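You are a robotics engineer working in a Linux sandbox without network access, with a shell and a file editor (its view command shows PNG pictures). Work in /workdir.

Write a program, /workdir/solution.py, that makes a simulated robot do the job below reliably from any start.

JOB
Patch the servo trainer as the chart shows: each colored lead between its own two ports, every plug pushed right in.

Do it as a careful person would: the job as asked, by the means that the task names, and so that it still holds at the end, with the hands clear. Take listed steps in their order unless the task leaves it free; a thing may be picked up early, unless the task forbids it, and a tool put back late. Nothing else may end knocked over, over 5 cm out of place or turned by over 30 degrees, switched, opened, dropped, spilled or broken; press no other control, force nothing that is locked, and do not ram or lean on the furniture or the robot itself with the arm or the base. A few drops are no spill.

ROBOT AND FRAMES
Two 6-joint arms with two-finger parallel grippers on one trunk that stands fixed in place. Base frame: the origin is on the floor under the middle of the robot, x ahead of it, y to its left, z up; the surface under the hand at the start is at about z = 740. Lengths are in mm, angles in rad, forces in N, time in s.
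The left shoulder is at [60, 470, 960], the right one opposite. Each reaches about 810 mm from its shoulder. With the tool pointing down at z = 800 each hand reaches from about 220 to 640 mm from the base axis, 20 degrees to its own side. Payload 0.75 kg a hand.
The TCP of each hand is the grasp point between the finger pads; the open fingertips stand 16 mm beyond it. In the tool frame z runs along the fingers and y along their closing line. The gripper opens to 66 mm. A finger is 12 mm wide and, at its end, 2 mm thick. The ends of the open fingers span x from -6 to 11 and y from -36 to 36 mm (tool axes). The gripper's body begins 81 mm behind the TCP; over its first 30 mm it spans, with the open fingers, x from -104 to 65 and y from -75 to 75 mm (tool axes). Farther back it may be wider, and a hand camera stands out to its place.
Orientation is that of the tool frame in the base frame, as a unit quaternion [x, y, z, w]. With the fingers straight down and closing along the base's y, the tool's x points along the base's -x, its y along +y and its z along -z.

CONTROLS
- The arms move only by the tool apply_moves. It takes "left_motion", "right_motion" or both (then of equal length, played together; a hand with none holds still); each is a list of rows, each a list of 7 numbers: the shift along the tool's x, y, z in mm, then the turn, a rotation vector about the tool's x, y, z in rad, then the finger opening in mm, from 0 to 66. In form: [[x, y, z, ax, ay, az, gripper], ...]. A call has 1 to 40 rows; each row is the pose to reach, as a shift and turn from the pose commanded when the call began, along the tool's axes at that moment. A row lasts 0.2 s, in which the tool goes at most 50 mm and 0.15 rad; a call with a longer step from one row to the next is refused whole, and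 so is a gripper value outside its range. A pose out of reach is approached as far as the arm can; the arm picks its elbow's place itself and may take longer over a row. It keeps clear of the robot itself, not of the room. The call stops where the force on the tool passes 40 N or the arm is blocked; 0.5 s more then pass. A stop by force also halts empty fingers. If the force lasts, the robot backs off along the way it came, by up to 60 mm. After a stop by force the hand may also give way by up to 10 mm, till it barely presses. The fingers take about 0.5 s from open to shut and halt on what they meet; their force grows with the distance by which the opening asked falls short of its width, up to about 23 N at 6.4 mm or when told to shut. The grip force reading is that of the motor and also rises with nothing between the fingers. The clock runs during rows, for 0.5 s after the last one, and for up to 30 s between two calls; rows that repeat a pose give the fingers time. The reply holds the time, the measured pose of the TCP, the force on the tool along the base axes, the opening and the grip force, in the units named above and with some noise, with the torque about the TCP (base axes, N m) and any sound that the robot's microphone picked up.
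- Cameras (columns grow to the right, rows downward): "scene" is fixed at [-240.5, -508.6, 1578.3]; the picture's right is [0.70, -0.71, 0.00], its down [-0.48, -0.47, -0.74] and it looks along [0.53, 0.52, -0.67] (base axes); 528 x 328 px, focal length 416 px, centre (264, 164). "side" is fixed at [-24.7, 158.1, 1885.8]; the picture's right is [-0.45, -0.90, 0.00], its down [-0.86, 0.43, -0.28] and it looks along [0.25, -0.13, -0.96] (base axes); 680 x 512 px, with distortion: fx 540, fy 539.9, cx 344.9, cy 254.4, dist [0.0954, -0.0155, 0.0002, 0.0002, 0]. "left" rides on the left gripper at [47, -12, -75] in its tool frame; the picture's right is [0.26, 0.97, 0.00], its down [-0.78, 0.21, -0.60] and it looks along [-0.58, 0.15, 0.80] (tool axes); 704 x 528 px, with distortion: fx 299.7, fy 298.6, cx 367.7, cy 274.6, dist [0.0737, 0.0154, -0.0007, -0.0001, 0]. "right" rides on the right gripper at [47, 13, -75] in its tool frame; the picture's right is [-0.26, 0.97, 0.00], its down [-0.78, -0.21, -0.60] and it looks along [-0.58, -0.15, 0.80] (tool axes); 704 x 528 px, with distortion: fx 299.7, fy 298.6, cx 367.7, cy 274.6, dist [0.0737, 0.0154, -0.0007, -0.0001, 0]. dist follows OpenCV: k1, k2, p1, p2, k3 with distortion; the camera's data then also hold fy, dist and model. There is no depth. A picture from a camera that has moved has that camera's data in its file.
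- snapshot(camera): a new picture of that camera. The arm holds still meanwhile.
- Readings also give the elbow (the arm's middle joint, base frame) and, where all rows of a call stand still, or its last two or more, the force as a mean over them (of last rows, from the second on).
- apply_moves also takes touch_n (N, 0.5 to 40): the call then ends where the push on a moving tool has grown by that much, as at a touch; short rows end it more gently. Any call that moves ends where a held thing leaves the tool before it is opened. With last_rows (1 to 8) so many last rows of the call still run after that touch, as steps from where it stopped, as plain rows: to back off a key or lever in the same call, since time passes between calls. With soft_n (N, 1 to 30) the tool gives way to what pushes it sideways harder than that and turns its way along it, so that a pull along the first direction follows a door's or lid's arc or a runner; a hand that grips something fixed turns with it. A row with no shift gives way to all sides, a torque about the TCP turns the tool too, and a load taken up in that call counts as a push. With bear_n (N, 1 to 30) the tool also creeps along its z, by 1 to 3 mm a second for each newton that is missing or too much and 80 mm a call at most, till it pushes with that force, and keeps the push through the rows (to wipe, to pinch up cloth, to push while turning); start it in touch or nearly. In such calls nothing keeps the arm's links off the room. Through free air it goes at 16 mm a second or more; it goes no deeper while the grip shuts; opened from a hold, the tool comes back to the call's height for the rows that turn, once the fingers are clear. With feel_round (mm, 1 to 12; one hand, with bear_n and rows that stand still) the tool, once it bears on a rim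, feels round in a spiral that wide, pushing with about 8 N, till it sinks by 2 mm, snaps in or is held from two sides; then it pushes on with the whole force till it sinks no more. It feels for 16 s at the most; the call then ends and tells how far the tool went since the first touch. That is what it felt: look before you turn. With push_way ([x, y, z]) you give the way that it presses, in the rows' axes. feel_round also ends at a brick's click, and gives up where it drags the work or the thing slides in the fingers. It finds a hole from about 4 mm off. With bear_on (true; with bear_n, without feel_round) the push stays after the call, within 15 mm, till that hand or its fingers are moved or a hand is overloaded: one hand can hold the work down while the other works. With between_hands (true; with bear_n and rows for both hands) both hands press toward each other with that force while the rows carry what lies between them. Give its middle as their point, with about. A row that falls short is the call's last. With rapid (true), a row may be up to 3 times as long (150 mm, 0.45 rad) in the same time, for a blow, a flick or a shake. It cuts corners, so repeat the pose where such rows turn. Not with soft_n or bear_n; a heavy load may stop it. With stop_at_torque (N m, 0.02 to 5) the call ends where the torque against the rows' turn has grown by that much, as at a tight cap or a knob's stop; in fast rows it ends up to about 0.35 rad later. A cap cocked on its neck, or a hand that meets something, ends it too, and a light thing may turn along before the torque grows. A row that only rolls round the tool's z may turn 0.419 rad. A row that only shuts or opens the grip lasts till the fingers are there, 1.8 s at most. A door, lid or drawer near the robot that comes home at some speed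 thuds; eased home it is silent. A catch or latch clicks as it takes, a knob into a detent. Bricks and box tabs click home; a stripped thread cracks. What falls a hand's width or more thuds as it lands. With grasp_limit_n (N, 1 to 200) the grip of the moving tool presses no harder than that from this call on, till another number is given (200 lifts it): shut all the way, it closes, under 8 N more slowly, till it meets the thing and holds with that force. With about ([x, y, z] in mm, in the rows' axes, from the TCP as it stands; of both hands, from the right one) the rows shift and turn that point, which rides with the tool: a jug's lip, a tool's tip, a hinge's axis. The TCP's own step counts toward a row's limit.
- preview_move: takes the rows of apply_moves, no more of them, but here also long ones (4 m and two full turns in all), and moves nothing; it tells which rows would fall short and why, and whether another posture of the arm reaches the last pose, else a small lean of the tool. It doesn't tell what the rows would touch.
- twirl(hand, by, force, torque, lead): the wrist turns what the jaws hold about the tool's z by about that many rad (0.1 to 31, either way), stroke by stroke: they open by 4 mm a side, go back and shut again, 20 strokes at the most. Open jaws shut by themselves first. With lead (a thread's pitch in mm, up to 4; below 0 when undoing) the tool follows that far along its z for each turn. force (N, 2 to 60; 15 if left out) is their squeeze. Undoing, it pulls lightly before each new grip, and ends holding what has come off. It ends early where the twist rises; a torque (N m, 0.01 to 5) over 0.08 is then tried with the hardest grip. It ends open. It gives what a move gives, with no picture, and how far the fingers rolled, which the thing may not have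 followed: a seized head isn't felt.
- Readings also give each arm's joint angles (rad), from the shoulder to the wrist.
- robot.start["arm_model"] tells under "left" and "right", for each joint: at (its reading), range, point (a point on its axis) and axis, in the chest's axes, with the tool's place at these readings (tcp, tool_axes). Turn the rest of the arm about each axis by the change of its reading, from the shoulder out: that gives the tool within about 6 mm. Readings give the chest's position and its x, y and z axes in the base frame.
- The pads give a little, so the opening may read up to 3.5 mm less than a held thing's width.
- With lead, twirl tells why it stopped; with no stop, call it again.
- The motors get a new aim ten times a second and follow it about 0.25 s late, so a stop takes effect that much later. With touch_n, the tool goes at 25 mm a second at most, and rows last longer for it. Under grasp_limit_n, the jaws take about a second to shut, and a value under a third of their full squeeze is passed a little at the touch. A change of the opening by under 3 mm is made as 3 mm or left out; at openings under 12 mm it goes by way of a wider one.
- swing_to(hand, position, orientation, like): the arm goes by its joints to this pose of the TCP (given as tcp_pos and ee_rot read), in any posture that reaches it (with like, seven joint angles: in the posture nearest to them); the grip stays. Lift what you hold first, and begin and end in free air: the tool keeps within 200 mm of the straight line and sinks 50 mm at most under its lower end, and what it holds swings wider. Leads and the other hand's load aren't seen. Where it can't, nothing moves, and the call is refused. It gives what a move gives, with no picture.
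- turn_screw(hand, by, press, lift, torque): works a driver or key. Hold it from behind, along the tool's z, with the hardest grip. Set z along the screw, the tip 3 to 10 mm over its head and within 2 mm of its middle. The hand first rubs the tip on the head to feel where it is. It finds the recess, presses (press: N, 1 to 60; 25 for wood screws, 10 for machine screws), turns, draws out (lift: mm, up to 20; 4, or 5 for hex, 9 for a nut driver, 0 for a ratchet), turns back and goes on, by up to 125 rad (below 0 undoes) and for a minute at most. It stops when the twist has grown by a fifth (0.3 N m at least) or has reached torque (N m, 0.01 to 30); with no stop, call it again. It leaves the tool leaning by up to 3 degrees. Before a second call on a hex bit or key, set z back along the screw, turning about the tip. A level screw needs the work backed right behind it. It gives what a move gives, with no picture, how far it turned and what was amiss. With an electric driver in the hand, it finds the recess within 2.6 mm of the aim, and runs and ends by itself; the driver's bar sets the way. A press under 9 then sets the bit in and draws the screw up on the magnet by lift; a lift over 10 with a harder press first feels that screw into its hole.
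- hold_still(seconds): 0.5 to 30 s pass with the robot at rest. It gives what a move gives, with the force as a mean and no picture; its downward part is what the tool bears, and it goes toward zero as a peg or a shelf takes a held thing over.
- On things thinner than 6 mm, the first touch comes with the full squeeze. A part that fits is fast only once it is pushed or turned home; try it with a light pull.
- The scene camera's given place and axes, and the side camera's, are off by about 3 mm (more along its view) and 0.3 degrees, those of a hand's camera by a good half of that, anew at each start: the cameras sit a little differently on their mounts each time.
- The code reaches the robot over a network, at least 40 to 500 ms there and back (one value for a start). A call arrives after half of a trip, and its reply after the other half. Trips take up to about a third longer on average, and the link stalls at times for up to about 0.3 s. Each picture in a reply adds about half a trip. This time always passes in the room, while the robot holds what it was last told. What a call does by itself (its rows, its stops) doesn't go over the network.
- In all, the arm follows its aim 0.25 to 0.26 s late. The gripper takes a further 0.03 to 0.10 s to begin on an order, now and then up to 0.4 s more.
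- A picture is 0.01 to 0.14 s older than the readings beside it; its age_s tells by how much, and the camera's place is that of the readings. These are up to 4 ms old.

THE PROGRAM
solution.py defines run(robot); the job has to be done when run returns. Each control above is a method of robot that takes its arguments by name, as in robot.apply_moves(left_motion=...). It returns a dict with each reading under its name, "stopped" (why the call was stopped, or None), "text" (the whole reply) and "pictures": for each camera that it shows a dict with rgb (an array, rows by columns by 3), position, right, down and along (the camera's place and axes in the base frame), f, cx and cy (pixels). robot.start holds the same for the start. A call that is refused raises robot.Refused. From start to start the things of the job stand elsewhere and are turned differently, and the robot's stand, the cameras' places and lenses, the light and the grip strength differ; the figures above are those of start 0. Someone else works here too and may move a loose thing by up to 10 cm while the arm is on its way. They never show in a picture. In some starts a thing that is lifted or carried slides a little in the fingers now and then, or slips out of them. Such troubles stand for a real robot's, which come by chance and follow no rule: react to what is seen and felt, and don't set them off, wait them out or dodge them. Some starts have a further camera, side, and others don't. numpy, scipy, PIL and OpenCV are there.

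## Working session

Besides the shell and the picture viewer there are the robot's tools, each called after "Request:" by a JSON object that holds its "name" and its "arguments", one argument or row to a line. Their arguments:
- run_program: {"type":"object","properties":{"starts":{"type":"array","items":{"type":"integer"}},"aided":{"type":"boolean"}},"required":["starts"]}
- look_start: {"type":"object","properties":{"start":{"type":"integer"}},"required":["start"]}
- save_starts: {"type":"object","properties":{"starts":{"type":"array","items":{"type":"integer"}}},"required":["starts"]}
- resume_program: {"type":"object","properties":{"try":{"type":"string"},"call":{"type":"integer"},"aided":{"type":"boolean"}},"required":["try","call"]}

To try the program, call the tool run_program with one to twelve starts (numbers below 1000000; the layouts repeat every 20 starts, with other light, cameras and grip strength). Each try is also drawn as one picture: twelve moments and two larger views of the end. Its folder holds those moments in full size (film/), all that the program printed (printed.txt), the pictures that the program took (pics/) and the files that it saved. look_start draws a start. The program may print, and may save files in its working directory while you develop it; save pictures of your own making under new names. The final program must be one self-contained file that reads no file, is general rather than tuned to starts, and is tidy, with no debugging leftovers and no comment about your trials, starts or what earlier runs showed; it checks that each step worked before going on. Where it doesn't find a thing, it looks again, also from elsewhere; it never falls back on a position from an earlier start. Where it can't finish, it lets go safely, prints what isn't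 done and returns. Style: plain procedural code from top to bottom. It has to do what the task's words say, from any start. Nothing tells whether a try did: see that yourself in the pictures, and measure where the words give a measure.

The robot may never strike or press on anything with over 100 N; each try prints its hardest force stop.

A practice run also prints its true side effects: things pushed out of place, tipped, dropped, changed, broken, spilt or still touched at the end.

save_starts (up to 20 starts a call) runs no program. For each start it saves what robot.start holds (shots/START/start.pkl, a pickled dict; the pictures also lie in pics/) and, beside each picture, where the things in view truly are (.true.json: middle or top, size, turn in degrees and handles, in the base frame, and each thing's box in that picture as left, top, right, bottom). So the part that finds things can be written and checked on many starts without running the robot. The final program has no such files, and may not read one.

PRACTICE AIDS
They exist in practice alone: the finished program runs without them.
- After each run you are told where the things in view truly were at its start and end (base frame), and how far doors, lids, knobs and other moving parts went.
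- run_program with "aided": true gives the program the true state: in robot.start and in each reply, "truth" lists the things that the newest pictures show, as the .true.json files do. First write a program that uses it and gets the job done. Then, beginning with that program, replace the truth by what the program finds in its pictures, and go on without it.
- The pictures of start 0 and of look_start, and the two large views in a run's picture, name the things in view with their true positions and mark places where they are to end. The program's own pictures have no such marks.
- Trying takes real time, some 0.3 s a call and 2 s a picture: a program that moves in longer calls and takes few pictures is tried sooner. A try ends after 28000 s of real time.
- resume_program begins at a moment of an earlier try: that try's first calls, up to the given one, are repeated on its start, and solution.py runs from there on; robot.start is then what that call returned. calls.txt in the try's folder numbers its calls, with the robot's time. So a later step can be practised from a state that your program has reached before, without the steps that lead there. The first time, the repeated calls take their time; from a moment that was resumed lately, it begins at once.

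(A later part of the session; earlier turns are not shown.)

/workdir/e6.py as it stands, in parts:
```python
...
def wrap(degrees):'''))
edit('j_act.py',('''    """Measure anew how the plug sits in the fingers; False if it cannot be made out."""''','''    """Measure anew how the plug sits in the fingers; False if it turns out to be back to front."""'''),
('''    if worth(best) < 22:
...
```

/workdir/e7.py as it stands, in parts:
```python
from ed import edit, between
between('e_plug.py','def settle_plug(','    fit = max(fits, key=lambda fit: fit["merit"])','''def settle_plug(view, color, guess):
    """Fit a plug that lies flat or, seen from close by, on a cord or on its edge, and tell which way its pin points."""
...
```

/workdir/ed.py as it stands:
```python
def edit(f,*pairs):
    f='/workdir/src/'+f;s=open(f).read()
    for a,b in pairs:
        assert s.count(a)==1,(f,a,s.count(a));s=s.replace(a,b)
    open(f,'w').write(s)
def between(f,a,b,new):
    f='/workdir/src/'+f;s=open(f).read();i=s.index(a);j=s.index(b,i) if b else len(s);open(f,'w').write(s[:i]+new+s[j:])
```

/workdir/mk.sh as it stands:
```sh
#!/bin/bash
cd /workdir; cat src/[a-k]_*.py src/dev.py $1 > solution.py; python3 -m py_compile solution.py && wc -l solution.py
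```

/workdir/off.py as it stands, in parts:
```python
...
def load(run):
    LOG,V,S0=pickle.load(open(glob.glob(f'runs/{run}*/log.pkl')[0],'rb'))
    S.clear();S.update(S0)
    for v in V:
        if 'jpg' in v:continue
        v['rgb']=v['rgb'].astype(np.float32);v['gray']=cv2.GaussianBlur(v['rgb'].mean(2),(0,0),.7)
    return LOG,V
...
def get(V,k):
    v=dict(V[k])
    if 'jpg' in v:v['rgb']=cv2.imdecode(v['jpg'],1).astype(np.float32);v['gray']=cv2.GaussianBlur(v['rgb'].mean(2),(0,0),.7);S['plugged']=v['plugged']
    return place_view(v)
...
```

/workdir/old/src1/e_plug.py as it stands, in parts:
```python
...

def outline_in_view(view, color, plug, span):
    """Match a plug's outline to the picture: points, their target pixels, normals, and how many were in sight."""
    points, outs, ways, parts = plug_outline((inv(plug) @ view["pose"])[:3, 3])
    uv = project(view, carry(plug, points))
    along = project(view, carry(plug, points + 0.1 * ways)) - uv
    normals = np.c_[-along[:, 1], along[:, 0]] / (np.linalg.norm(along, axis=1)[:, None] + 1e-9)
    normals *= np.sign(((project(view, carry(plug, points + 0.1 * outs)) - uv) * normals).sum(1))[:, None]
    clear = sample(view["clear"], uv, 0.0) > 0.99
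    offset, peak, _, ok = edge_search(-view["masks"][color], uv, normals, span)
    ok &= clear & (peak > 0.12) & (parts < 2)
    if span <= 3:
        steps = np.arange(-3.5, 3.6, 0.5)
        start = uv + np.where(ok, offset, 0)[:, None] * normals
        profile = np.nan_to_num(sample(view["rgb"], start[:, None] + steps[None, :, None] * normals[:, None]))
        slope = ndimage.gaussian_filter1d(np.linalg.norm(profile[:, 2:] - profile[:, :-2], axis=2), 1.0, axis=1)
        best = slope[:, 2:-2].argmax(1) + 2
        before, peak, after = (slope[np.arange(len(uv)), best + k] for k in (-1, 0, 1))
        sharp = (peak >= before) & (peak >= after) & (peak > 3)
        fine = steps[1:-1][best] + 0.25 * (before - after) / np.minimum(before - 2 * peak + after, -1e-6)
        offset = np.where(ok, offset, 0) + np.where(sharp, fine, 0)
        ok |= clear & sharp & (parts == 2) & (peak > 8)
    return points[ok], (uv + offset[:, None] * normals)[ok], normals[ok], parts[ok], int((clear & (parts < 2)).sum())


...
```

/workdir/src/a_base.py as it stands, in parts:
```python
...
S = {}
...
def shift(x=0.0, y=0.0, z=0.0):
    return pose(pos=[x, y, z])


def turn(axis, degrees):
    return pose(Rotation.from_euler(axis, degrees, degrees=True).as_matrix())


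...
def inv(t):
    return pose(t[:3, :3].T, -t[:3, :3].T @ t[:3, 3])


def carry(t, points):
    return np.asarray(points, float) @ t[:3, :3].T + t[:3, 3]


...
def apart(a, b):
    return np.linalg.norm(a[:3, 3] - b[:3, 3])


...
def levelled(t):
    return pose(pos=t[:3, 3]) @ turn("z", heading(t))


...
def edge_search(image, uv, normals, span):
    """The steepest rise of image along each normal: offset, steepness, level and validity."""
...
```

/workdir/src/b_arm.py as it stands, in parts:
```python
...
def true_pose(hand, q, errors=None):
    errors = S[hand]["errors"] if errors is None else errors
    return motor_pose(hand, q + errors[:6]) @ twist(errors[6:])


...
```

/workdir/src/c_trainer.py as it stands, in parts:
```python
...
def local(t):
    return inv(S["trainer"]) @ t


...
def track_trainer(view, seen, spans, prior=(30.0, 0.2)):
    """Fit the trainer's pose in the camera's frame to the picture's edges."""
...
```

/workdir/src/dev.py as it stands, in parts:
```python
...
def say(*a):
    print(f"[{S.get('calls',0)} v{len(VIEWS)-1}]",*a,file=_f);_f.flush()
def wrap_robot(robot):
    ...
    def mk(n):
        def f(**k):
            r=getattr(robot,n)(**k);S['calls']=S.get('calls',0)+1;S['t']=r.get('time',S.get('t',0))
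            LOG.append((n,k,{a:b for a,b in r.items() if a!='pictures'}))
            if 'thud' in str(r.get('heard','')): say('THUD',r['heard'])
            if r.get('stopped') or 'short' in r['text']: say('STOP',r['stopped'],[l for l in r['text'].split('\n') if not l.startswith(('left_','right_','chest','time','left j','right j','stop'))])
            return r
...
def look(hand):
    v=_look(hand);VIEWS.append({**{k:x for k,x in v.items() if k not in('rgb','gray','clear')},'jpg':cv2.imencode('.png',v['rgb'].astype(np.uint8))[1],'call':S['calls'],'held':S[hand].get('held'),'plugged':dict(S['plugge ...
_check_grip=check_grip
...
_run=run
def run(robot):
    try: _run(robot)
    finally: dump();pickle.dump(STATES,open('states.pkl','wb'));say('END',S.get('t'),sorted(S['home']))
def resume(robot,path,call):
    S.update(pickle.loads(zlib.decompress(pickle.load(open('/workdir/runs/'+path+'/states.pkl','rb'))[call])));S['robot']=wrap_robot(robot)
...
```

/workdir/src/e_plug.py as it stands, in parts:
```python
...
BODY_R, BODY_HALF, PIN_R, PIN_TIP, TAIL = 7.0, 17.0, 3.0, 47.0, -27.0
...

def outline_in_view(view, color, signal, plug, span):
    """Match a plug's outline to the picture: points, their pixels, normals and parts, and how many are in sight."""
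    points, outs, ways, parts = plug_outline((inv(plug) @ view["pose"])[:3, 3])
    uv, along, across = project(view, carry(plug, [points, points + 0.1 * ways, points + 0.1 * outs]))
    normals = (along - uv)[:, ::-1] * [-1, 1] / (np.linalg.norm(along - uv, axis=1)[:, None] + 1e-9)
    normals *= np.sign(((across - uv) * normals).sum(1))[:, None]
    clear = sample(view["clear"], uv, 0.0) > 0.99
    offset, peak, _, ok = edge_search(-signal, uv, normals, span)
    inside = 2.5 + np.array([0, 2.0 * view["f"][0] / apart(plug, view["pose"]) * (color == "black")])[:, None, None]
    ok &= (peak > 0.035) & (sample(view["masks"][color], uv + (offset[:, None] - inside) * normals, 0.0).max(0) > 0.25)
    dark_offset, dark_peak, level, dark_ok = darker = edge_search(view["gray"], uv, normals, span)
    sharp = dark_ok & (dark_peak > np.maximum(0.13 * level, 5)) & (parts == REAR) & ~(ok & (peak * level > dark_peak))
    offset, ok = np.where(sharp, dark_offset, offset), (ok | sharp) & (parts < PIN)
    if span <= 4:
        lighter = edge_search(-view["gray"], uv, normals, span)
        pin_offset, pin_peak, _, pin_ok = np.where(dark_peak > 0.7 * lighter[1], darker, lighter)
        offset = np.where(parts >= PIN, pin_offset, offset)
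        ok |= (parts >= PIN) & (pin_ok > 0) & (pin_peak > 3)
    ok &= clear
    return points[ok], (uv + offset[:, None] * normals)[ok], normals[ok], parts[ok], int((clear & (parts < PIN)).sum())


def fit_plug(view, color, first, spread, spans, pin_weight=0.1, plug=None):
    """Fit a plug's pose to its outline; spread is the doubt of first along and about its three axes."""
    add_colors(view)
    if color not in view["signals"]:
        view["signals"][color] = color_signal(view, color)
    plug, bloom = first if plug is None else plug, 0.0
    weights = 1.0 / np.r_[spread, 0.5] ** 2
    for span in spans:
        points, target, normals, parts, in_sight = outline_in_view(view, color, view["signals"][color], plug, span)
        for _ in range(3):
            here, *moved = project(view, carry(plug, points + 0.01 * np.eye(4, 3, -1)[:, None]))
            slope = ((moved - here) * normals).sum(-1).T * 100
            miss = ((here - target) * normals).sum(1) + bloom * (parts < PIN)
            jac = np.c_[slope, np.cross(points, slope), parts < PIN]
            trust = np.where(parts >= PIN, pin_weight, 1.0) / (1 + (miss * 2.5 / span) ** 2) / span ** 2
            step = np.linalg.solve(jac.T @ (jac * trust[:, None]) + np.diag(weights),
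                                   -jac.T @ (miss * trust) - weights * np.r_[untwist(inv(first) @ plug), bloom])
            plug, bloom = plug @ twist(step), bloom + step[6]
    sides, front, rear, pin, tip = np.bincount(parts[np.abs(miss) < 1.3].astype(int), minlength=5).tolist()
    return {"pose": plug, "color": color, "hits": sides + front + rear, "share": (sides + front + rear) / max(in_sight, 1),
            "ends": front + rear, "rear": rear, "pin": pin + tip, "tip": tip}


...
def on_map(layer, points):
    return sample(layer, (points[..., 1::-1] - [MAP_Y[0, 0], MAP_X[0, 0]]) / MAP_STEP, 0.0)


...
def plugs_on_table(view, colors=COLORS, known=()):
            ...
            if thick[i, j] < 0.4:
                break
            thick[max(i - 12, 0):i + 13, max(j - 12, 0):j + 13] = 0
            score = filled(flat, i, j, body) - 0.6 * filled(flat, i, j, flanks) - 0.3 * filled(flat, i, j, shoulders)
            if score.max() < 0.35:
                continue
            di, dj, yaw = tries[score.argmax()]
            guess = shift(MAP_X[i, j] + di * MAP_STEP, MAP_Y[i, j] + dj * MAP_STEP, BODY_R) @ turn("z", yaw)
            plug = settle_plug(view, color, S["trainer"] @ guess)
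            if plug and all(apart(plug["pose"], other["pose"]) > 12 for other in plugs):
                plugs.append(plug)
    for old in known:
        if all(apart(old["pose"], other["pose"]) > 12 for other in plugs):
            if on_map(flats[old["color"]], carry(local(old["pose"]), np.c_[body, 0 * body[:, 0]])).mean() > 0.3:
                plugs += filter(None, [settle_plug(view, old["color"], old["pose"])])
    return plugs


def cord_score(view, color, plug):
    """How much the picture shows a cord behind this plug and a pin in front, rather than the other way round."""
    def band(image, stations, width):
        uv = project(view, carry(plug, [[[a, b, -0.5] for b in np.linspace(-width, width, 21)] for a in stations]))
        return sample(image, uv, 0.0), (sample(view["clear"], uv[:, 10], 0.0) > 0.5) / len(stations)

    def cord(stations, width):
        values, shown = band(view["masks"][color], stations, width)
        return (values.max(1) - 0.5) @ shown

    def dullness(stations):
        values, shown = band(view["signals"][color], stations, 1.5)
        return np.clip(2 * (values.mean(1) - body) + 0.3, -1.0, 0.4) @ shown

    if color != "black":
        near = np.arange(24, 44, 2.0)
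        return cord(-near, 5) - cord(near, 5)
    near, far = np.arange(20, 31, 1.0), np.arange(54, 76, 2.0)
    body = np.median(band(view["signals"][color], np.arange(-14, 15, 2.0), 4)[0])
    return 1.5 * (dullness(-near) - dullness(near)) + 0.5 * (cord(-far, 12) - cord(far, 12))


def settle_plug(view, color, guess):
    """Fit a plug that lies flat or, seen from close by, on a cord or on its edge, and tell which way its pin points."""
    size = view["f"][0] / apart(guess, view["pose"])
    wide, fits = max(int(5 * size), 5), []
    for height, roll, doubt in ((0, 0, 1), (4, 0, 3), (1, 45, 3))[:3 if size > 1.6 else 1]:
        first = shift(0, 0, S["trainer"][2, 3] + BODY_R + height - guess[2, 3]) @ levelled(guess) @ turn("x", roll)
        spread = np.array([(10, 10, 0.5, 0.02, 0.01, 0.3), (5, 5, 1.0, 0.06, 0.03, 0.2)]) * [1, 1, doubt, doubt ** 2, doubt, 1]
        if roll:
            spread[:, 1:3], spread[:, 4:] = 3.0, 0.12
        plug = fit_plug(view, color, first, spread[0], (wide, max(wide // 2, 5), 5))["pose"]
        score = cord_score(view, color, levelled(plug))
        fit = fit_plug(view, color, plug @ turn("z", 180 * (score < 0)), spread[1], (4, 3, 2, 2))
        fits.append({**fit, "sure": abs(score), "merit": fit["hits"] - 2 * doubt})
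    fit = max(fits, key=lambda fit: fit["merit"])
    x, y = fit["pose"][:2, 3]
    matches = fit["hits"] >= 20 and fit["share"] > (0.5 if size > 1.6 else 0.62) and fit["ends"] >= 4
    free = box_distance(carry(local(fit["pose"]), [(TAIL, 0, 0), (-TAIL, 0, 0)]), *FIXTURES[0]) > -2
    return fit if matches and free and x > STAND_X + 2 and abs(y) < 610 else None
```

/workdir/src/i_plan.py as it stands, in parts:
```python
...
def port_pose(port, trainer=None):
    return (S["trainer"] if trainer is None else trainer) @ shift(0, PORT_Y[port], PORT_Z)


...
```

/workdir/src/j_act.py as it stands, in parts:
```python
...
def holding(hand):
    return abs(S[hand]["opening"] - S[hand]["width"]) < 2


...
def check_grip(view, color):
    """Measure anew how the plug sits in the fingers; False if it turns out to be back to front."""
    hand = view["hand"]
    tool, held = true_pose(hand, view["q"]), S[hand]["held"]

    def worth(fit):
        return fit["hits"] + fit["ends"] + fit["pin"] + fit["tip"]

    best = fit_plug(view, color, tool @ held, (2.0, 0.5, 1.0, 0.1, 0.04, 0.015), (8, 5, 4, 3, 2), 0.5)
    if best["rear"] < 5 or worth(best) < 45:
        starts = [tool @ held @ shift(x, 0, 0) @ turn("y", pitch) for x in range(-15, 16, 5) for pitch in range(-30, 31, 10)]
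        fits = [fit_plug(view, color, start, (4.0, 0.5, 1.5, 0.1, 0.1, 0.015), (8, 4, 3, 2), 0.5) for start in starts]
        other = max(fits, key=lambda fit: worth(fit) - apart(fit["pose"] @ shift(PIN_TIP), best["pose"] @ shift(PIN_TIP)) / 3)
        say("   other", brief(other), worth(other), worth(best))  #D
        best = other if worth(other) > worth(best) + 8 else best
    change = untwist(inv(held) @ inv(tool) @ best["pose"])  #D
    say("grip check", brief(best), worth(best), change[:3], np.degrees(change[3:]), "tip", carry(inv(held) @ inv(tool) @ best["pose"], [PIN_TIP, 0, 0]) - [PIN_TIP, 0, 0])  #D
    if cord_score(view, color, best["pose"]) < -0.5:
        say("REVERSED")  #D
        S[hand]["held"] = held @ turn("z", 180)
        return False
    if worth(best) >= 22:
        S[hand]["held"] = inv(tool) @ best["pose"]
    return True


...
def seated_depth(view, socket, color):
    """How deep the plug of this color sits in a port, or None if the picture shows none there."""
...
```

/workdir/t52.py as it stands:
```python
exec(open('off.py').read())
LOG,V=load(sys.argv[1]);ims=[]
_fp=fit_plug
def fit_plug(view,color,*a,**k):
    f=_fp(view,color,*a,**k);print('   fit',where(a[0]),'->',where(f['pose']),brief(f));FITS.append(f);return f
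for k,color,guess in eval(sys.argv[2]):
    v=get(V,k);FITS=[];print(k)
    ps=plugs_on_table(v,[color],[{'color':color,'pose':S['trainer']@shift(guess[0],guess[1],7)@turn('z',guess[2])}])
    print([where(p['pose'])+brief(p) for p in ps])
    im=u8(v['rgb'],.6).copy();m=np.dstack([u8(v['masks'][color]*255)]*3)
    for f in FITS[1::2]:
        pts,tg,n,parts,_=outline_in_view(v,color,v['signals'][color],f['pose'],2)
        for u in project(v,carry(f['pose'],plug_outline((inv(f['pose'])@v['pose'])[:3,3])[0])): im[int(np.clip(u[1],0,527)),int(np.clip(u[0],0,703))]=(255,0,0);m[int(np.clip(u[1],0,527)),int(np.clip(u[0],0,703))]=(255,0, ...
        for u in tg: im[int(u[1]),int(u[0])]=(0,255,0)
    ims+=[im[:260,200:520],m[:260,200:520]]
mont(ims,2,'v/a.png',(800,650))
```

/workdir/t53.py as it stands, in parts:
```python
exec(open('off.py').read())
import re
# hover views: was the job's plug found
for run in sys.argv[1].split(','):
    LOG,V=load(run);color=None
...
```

```bash
cd /workdir; cat > e8.py <<'EOF'
from ed import edit, between
between('e_plug.py','    for height, roll, doubt in','    fit = max(fits, key=lambda fit: fit["merit"])','''    for height, roll in ((0, 0), (4, 0), (1, 45))[:3 if size > 1.6 else 1]:
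        first = shift(0, 0, S["trainer"][2, 3] + BODY_R + height - guess[2, 3]) @ levelled(guess) @ turn("x", roll)
        spreads = [(10, 3, 3, 0.2, 0.1, 0.12)] * 2 if height else [(10, 10, 0.5, 0.02, 0.01, 0.3), (5, 5, 1.0, 0.06, 0.03, 0.2)]
        plug = fit_plug(view, color, first, spreads[0], (wide, max(wide // 2, 5), 5))["pose"]
        score = cord_score(view, color, levelled(plug))
        fit = fit_plug(view, color, plug @ turn("z", 180 * (score < 0)), spreads[1], (4, 3, 2, 2))
        fits.append({**fit, "sure": abs(score), "merit": fit["hits"] - 4 * (height > 0)})
''')
between('e_plug.py','''            plug = settle_plug(view, color, S["trainer"] @ guess)''','def cord_score(','''            plugs += filter(None, [settle_plug(view, color, S["trainer"] @ guess)])
    for old in known:
        if all(apart(old["pose"], other["pose"]) > 6 for other in plugs):
            if on_map(flats[old["color"]], carry(local(old["pose"]), np.c_[body, 0 * body[:, 0]])).mean() > 0.3:
                plugs += filter(None, [settle_plug(view, old["color"], old["pose"])])
    distinct = []
    for plug in sorted(plugs, key=lambda plug: -plug["merit"]):
        if all((np.abs(inv(levelled(other["pose"])) @ plug["pose"])[:2, 3] > (28, 11)).any() for other in distinct):
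            distinct.append(plug)
    return distinct


''')
edit('j_act.py',('''    tool, held = true_pose(hand, view["q"]), S[hand]["held"]

''','''    on_edge = turn("x", 45 * (view["opening"] > 14.1))
    tool, held = true_pose(hand, view["q"]), S[hand]["held"]

'''),
('best = fit_plug(view, color, tool @ held, (2.0, 0.5, 1.0, 0.1, 0.04, 0.015), (8, 5, 4, 3, 2), 0.5)',
 'best = fit_plug(view, color, tool @ held, (2.0, 0.5, 1.0, 0.1, 0.04, 0.015), (8, 5, 4, 3, 2), 0.5, roll)'),
('(8, 4, 3, 2), 0.5) for start in starts]','(8, 4, 3, 2), 0.5, roll) for start in starts]'),
('''    on_edge = turn("x", 45 * (view["opening"] > 14.1))
    tool, held = true_pose(hand, view["q"]), S[hand]["held"]
''','''    tool, held, roll = true_pose(hand, view["q"]), S[hand]["held"], 45 * (view["opening"] > 14.1)
'''),
('''    return abs(S[hand]["opening"] - S[hand]["width"]) < 2''','''    return -2 < S[hand]["opening"] - S[hand]["width"] < 2.6'''))
edit('e_plug.py',('''def fit_plug(view, color, first, spread, spans, pin_weight=0.1, plug=None):''','''def fit_plug(view, color, first, spread, spans, pin_weight=0.1, roll=0):'''),
('''    plug, bloom = first if plug is None else plug, 0.0
''','''    plug, bloom = first, 0.0
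'''),
('''outline_in_view(view, color, view["signals"][color], plug, span)
''','''outline_in_view(view, color, plug @ turn("x", roll), span)
        points = carry(turn("x", roll), points)
'''),
('''def outline_in_view(view, color, signal, plug, span):''','''def outline_in_view(view, color, plug, span):'''),
('edge_search(-signal, uv','edge_search(-view["signals"][color], uv'))
EOF
python3 e8.py; grep -n "fit_plug(" src/*.py | cut -c1-170; sed -i "s/outline_in_view(v,color,v\['signals'\]\[color\],/outline_in_view(v,color,/" t52.py; (python3 t53.py 019_start46,017_start41,014_start23 & python3 t53.py 017_start47,017_start46,017_start44,014_start32; wait) | cut -c1-190 | grep -v "start32.*orange"
```

```text
src/e_plug.py:124:def fit_plug(view, color, first, spread, spans, pin_weight=0.1, roll=0):
src/e_plug.py:246:        plug = fit_plug(view, color, first, spreads[0], (wide, max(wide // 2, 5), 5))["pose"]
src/e_plug.py:248:        fit = fit_plug(view, color, plug @ turn("z", 180 * (score < 0)), spreads[1], (4, 3, 2, 2))
src/j_act.py:124:    best = fit_plug(view, color, tool @ held, (2.0, 0.5, 1.0, 0.1, 0.04, 0.015), (8, 5, 4, 3, 2), 0.5, roll)
src/j_act.py:127:        fits = [fit_plug(view, color, start, (4.0, 0.5, 1.5, 0.1, 0.1, 0.015), (8, 4, 3, 2), 0.5, roll) for start in starts]
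src/j_act.py:174:    fits = [fit_plug(view, color, socket @ shift(depth - PIN_TIP), (4.0, 0.5, 0.3, 0.15, 0.02, 0.02), (5, 3, 2, 2), 0.0)
017_start47 80 black (-207,-148,7.1,70) h29 s0.59 e17 r8 p13 -> ['(-208,-149,9.8,69) h47 s1.00 e23 r8 p9 t4']
019_start46 60 black NOT SEEN (-189, 47, 7.0, 4) -> ['(-188,49,8.0,3) h42 s0.91 e20 r5 p3 t0', '(-157,138,8.8,-114) h22 s0.54 e9 r5 p3 t0']
019_start46 62 black NOT SEEN (-189, 47, 7.1, 4) -> ['(-188,49,8.1,3) h43 s0.93 e20 r6 p1 t0']
019_start46 97 black (-191,-186,7.3,111) h24 s0.51 e15 r6 p8 -> ['(-190,-189,11.7,-72) h40 s0.98 e16 r7 p5 t0']
019_start46 100 black (-146,-120,7.2,29) h27 s0.66 e14 r7 p2 -> ['(-148,-121,8.6,-155) h35 s0.88 e14 r5 p7 t0']
019_start46 108 black NOT SEEN (-39, -121, 7.0, 164) -> ['(-38,-124,10.3,158) h24 s0.56 e11 r8 p10 t1']
019_start46 110 black NOT SEEN (-35, -125, 7.1, 162) -> ['(-24,-129,9.8,162) h25 s0.64 e8 r4 p9 t1']
019_start46 146 black (-143,-209,6.9,-73) h30 s0.64 e14 r7 p4 -> ['(-143,-210,6.8,108) h23 s0.56 e9 r1 p10 t0']
019_start46 150 black NOT SEEN (-144, -211, 7.0, -70) -> []
019_start46 154 black (-144,-211,7.1,-71) h31 s0.76 e16 r7 p5 -> ['(-144,-211,7.0,109) h33 s0.69 e18 r9 p3 t0']
019_start46 155 black (-144,-211,7.1,-68) h22 s0.54 e11 r8 p0 -> ['(-144,-211,7.0,112) h24 s0.59 e11 r8 p0 t0']
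019_start46 166 black NOT SEEN (-48, -136, 7.0, 150) -> ['(-52,-135,13.2,144) h40 s0.98 e16 r7 p9 t0']
019_start46 168 black NOT SEEN (-49, -140, 7.0, 160) -> []
019_start46 201 black (-139,-149,6.9,-23) h43 s0.90 e19 r9 p2 -> ['(-139,-148,7.0,157) h43 s1.00 e19 r9 p16 t1']
019_start46 214 black (-28,-112,6.8,-99) h29 s0.83 e6 r2 p4 -> ['(-28,-112,7.0,82) h37 s0.86 e16 r5 p7 t1']
019_start46 215 black (-29,-112,6.8,-98) h35 s0.92 e14 r5 p3 -> ['(-29,-112,6.8,81) h36 s0.97 e13 r8 p0 t0']
019_start46 217 black (-27,-114,7.0,94) h21 s0.58 e7 r3 p0 -> ['(-27,-115,8.6,92) h32 s0.82 e9 r3 p7 t1']
019_start46 222 black (-134,-122,6.8,137) h34 s0.71 e21 r9 p11 -> ['(-134,-124,9.2,137) h45 s0.94 e22 r7 p8 t0']
017_start41 32 green NOT SEEN (-139, 188, 7.0, 101) -> []
017_start41 64 red (-273,123,6.8,-91) h34 s0.69 e19 r7 p14 -> ['(-273,121,6.9,-90) h39 s0.80 e21 r7 p16 t5']
014_start32 129 green (-154,16,7.0,118) h27 s0.56 e12 r4 p3 -> ['(-154,17,6.3,115) h42 s0.91 e19 r5 p6 t0']
014_start32 141 green (-44,21,7.2,6) h33 s0.67 e15 r5 p7 -> ['(-44,21,6.6,4) h43 s0.91 e19 r4 p4 t0']
017_start41 177 black NOT SEEN (-315, 12, 7.0, 40) -> []
014_start23 57 orange (-41,186,7.2,1) h41 s0.85 e17 r3 p11 -> ['(-46,185,11.2,1) h46 s0.96 e22 r9 p14 t3']
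014_start23 85 blue (-162,-84,6.9,-30) h25 s0.52 e13 r4 p1 -> ['(-161,-86,6.4,-28) h44 s0.98 e21 r6 p8 t5']
014_start23 118 green (-19,21,7.1,2) h25 s0.52 e13 r3 p3 -> []
014_start23 128 yellow (-146,161,7.2,13) h31 s0.66 e16 r4 p1 -> ['(-148,161,10.4,12) h42 s0.89 e18 r3 p13 t4']
014_start23 142 yellow (-220,17,7.2,-96) h31 s0.66 e10 r2 p8 -> ['(-220,14,5.7,-95) h36 s0.78 e17 r3 p5 t1']
014_start23 177 black (-50,-241,6.9,170) h33 s0.80 e15 r8 p1 -> ['(-51,-241,6.9,-10) h42 s0.88 e19 r7 p5 t1']
```

```bash
cd /workdir; ls runs/017_start44/pics | head -12; ls runs/017_start44/pics | wc -l; ls runs/019_start46/pics | head -5; python3 - <<'EOF'
exec(open('off.py').read())
LOG,V=load('017_start44')
fs=sorted(glob.glob('runs/017_start44/pics/*.png'))
print(len(V),len(fs),[(v['call'],v['hand']) for v in V[:5]],[(v['call'],v['hand']) for v in V[-2:]],fs[-3:])
a=get(V,len(V)-1)['rgb'];print([np.abs(a-cv2.imread(f)[...,::-1]).max() for f in fs[-3:]])
EOF
```

```text
000_left.json
000_left.png
000_right.json
000_right.png
000_scene.json
000_scene.png
000_side.json
000_side.png
009_left.json
009_left.png
011_left.json
011_left.png
254
084_right.json
084_right.png
089_right.json
089_right.png
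1031_right.json
123 127 [(7, 'left'), (9, 'left'), (11, 'left'), (13, 'left'), (15, 'left')] [(1026, 'left'), (1030, 'right')] ['runs/017_start44/pics/972_left.png', 'runs/017_start44/pics/982_left.png', 'runs/017_start44/pics/985_left.png']
[np.float32(204.0), np.float32(232.0), np.float32(231.0)]
```

```bash
cd /workdir; python3 - <<'EOF'
from ed import edit
edit('dev.py',("'jpg':cv2.imencode('.png',v['rgb'].astype(np.uint8))[1],","'jpg':None,"),
("            r=getattr(robot,n)(**k);","            if S.get('calls',0)>CAP: raise Cap()\n            r=getattr(robot,n)(**k);"),
("LOG=[]\n","LOG=[];CAP=1650\nclass Cap(Exception): pass\n"),
("    try: _run(robot)\n","    try: _run(robot)\n    except Cap: say('CAP')\n"),
("say('END',S.get('t'),sorted(S['home']))","say('END',S.get('t'),sorted(S['home']),'cpu',round(_time.process_time()),'MB',__import__('resource').getrusage(0).ru_maxrss//1000)"))
edit('j_act.py',('''(5, 3, 2, 2), 0.0)
            for depth in (30, 26, 22, 18, 14, 10)]''','''(5, 3, 2, 2), 0.0, roll)
            for roll in (0, 45) for depth in (30, 26, 22, 18, 14, 10)]'''))
s=open('off.py').read()
s=s.replace("    S.clear();S.update(S0)\n","""    S.clear();S.update(S0)
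    fs=sorted([f for f in glob.glob(glob.glob(f'runs/{run}*/log.pkl')[0][:-7]+'pics/*.png') if 'left' in f or 'right' in f],key=lambda f:int(f.split('/')[-1].split('_')[0]))
    for v,f in zip(V[::-1],fs[::-1]): v['file']=f
""").replace("v['rgb']=cv2.imdecode(v['jpg'],1).astype(np.float32)","v['rgb']=(cv2.imread(v['file'])[...,::-1] if v['jpg'] is None else cv2.imdecode(v['jpg'],1)).astype(np.float32)")
open('off.py','w').write(s)
EOF
python3 - <<'EOF'
exec(open('/workdir/off.py').read())
import re
for run in ('017_start44','017_start47'):
    LOG,V=load(run);print(np.abs(get(V,50)['rgb']-cv2.imread(V[50]['file'])[...,::-1]).max())
    port=None
    for l in open(f'runs/{run}/log.txt'):
        m=re.match(r'\[\d+ v(\d+)\] (JOB (\w+) \S+ -> (\d+)|seated (\w+) (\S+))',l)
        if not m: continue
        if m[3]: port=int(m[4]);continue
        v=get(V,int(m[1]))
        if v['opening']<20: continue
        ps=[p for p,c in v['plugged'].items() if c==m[5]]
        print(l.strip(),end=' => ');say=lambda *a:None
        fit=track_trainer(v, inv(v["pose"]) @ S["trainer"], (6, 4, 3, 2, 2), (2.0, 0.006))
        print([(p,(lambda d:d and round(d,1))(seated_depth(v,port_pose(p,v['pose']@fit['seen']),m[5]))) for p in ps])
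EOF
./mk.sh
```

```text
0.0
[112 v30] seated green 18.3 h42 s0.93 e19 r4 p6 t2 => [(10, np.float64(18.3))]
[272 v44] seated blue 18.4 h31 s0.66 e17 r3 p6 t2 => [(6, np.float64(18.4))]
[394 v55] seated orange 20.7 h40 s0.85 e21 r6 p6 t1 => [(11, np.float64(20.7))]
[710 v92] seated orange 19.5 h43 s0.98 e19 r4 p8 t3 => [(11, None), (2, np.float64(19.6))]
[735 v93] seated orange 28.2 h42 s0.89 e23 r8 p4 t0 => [(11, None), (2, np.float64(28.2))]
[803 v99] seated red 19.0 h38 s1.00 e15 r0 p5 t2 => [(0, np.float64(19.0))]
[1022 v119] seated red 29.8 h47 s0.98 e24 r9 p7 t5 => [(0, np.float64(29.8)), (1, np.float64(30.3))]
[1022 v119] seated red 30.3 h25 s0.71 e15 r0 p6 t3 => [(0, np.float64(29.8)), (1, np.float64(30.3))]
[1022 v119] seated orange 29.4 h22 s0.96 e15 r0 p6 t4 => [(11, None), (2, np.float64(29.4))]
[1022 v119] seated yellow 30.0 h0 s0.00 e0 r0 p0 t0 => [(3, None), (4, None)]
[1024 v120] seated yellow 30.0 h39 s0.81 e23 r9 p9 t5 => [(3, np.float64(30.0)), (4, np.float64(30.3))]
[1024 v120] seated yellow 30.3 h24 s0.69 e15 r0 p7 t5 => [(3, np.float64(30.0)), (4, np.float64(30.3))]
[1024 v120] seated green 30.2 h23 s1.00 e15 r0 p7 t4 => [(10, None), (5, np.float64(30.2))]
[1024 v120] seated blue 30.0 h0 s0.00 e0 r0 p4 t3 => [(6, None), (7, None)]
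[1026 v121] seated blue 30.0 h32 s0.68 e21 r7 p10 t5 => [(6, np.float64(30.0)), (7, np.float64(30.0))]
[1026 v121] seated blue 30.0 h32 s0.89 e15 r0 p5 t5 => [(6, np.float64(30.0)), (7, np.float64(30.0))]
[1026 v121] seated black 29.6 h18 s0.78 e15 r0 p4 t3 => [(9, None), (8, np.float64(29.6))]
[1026 v121] seated black 30.0 h0 s0.00 e0 r0 p4 t3 => [(9, None), (8, np.float64(29.6))]
[1030 v122] seated black 29.8 h41 s0.87 e23 r8 p9 t4 => [(9, np.float64(29.8)), (8, np.float64(29.6))]
[1030 v122] seated green 29.9 h48 s1.00 e24 r9 p7 t4 => [(10, np.float64(29.9)), (5, None)]
[1030 v122] seated orange 29.9 h46 s1.00 e22 r7 p5 t5 => [(11, np.float64(29.9)), (2, None)]
0.0
[243 v53] seated orange 20.3 h40 s0.89 e20 r5 p6 t1 => [(2, None), (11, np.float64(20.4))]
[274 v54] seated orange 20.3 h42 s0.89 e21 r6 p7 t1 => [(2, None), (11, np.float64(20.3))]
[641 v89] seated black 21.6 h32 s0.65 e11 r5 p2 t0 => [(9, np.float64(30.0)), (8, np.float64(21.6))]
[910 v132] seated red 29.4 h48 s1.00 e24 r9 p7 t4 => [(1, np.float64(29.4))]
[910 v132] seated orange 29.9 h39 s0.95 e16 r1 p10 t5 => [(2, np.float64(29.9)), (11, None)]
[910 v132] seated yellow 29.4 h26 s0.87 e15 r0 p6 t3 => [(3, np.float64(29.4)), (4, None)]
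[910 v132] seated yellow 30.0 h0 s0.00 e0 r0 p0 t0 => [(3, np.float64(29.4)), (4, None)]
[912 v133] seated yellow 30.1 h48 s1.00 e24 r9 p4 t0 => [(3, np.float64(29.1)), (4, np.float64(30.2))]
[912 v133] seated green 30.0 h48 s1.00 e24 r9 p3 t0 => [(5, np.float64(30.0)), (10, None)]
[912 v133] seated blue 29.8 h32 s1.00 e15 r0 p4 t1 => [(6, np.float64(29.8)), (7, None)]
[912 v133] seated blue 30.0 h0 s0.00 e0 r0 p2 t2 => [(6, np.float64(29.8)), (7, None)]
[914 v134] seated blue 30.0 h47 s1.00 e23 r8 p6 t2 => [(6, np.float64(29.4)), (7, np.float64(30.0))]
[914 v134] seated black 30.0 h37 s0.77 e24 r9 p5 t1 => [(9, np.float64(30.2)), (8, np.float64(30.0))]
[914 v134] seated black 30.3 h15 s0.60 e14 r0 p1 t1 => [(9, np.float64(30.2)), (8, np.float64(30.0))]
[914 v134] seated green 30.0 h0 s0.00 e0 r0 p4 t2 => [(5, np.float64(29.7)), (10, None)]
[918 v135] seated green 30.0 h46 s0.98 e23 r8 p6 t2 => [(5, None), (10, np.float64(30.0))]
[918 v135] seated orange 30.0 h46 s0.98 e23 r8 p9 t4 => [(2, None), (11, np.float64(30.0))]
[968 v157] seated red 29.3 h48 s1.00 e24 r9 p8 t5 => [(1, np.float64(29.4))]
[968 v157] seated orange 29.8 h40 s0.93 e17 r2 p9 t5 => [(2, np.float64(29.8)), (11, None)]
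[968 v157] seated yellow 29.5 h27 s0.84 e15 r0 p8 t4 => [(3, np.float64(29.5)), (4, None)]
[968 v157] seated yellow 30.0 h0 s0.00 e0 r0 p0 t0 => [(3, np.float64(29.5)), (4, None)]
[970 v158] seated yellow 30.1 h42 s0.88 e24 r9 p7 t2 => [(3, np.float64(29.1)), (4, np.float64(30.1))]
[970 v158] seated green 30.0 h48 s1.00 e24 r9 p4 t1 => [(5, np.float64(30.0)), (10, None)]
[970 v158] seated blue 29.8 h32 s0.97 e15 r0 p4 t2 => [(6, np.float64(29.9)), (7, None)]
[970 v158] seated blue 30.5 h5 s0.83 e5 r0 p3 t3 => [(6, np.float64(29.9)), (7, None)]
[972 v159] seated blue 30.0 h48 s1.00 e24 r9 p8 t3 => [(6, np.float64(29.4)), (7, np.float64(30.0))]
[972 v159] seated black 30.0 h36 s0.75 e24 r9 p8 t5 => [(9, np.float64(30.2)), (8, np.float64(30.0))]
[972 v159] seated black 30.2 h13 s0.48 e13 r0 p2 t2 => [(9, np.float64(30.2)), (8, np.float64(30.0))]
[972 v159] seated green 30.1 h1 s0.25 e1 r0 p3 t1 => [(5, np.float64(29.7)), (10, None)]
[976 v160] seated green 29.9 h47 s0.98 e24 r9 p5 t2 => [(5, None), (10, np.float64(29.9))]
[976 v160] seated orange 30.0 h40 s0.85 e23 r8 p8 t3 => [(2, None), (11, np.float64(30.0))]
[1026 v182] seated red 29.3 h47 s0.98 e24 r9 p8 t4 => [(1, np.float64(29.3))]
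[1026 v182] seated orange 29.8 h41 s0.95 e18 r3 p7 t4 => [(2, np.float64(29.8)), (11, None)]
[1026 v182] seated yellow 29.4 h28 s0.88 e14 r0 p6 t3 => [(3, np.float64(29.4)), (4, None)]
[1026 v182] seated yellow 30.0 h0 s0.00 e0 r0 p0 t0 => [(3, np.float64(29.4)), (4, None)]
[1028 v183] seated yellow 30.1 h44 s0.92 e24 r9 p4 t0 => [(3, np.float64(29.1)), (4, np.float64(30.1))]
[1028 v183] seated green 29.9 h48 s1.00 e24 r9 p3 t0 => [(5, np.float64(29.9)), (10, None)]
[1028 v183] seated blue 29.8 h32 s1.00 e15 r0 p5 t2 => [(6, np.float64(29.8)), (7, None)]
[1028 v183] seated blue 30.0 h0 s0.00 e0 r0 p1 t1 => [(6, np.float64(29.8)), (7, None)]
[1030 v184] seated blue 30.1 h47 s1.00 e23 r8 p7 t2 => [(6, np.float64(29.5)), (7, np.float64(30.1))]
[1030 v184] seated black 30.0 h39 s0.81 e24 r9 p4 t1 => [(9, np.float64(30.3)), (8, np.float64(30.0))]
[1030 v184] seated black 30.3 h16 s0.64 e15 r0 p1 t1 => [(9, np.float64(30.3)), (8, np.float64(30.0))]
[1030 v184] seated green 30.0 h0 s0.00 e0 r0 p2 t1 => [(5, np.float64(29.7)), (10, None)]
[1034 v185] seated green 29.9 h47 s1.00 e23 r8 p6 t3 => [(5, None), (10, np.float64(29.9))]
[1034 v185] seated orange 30.0 h45 s0.96 e23 r8 p10 t5 => [(2, None), (11, np.float64(30.0))]
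1908 solution.py
```

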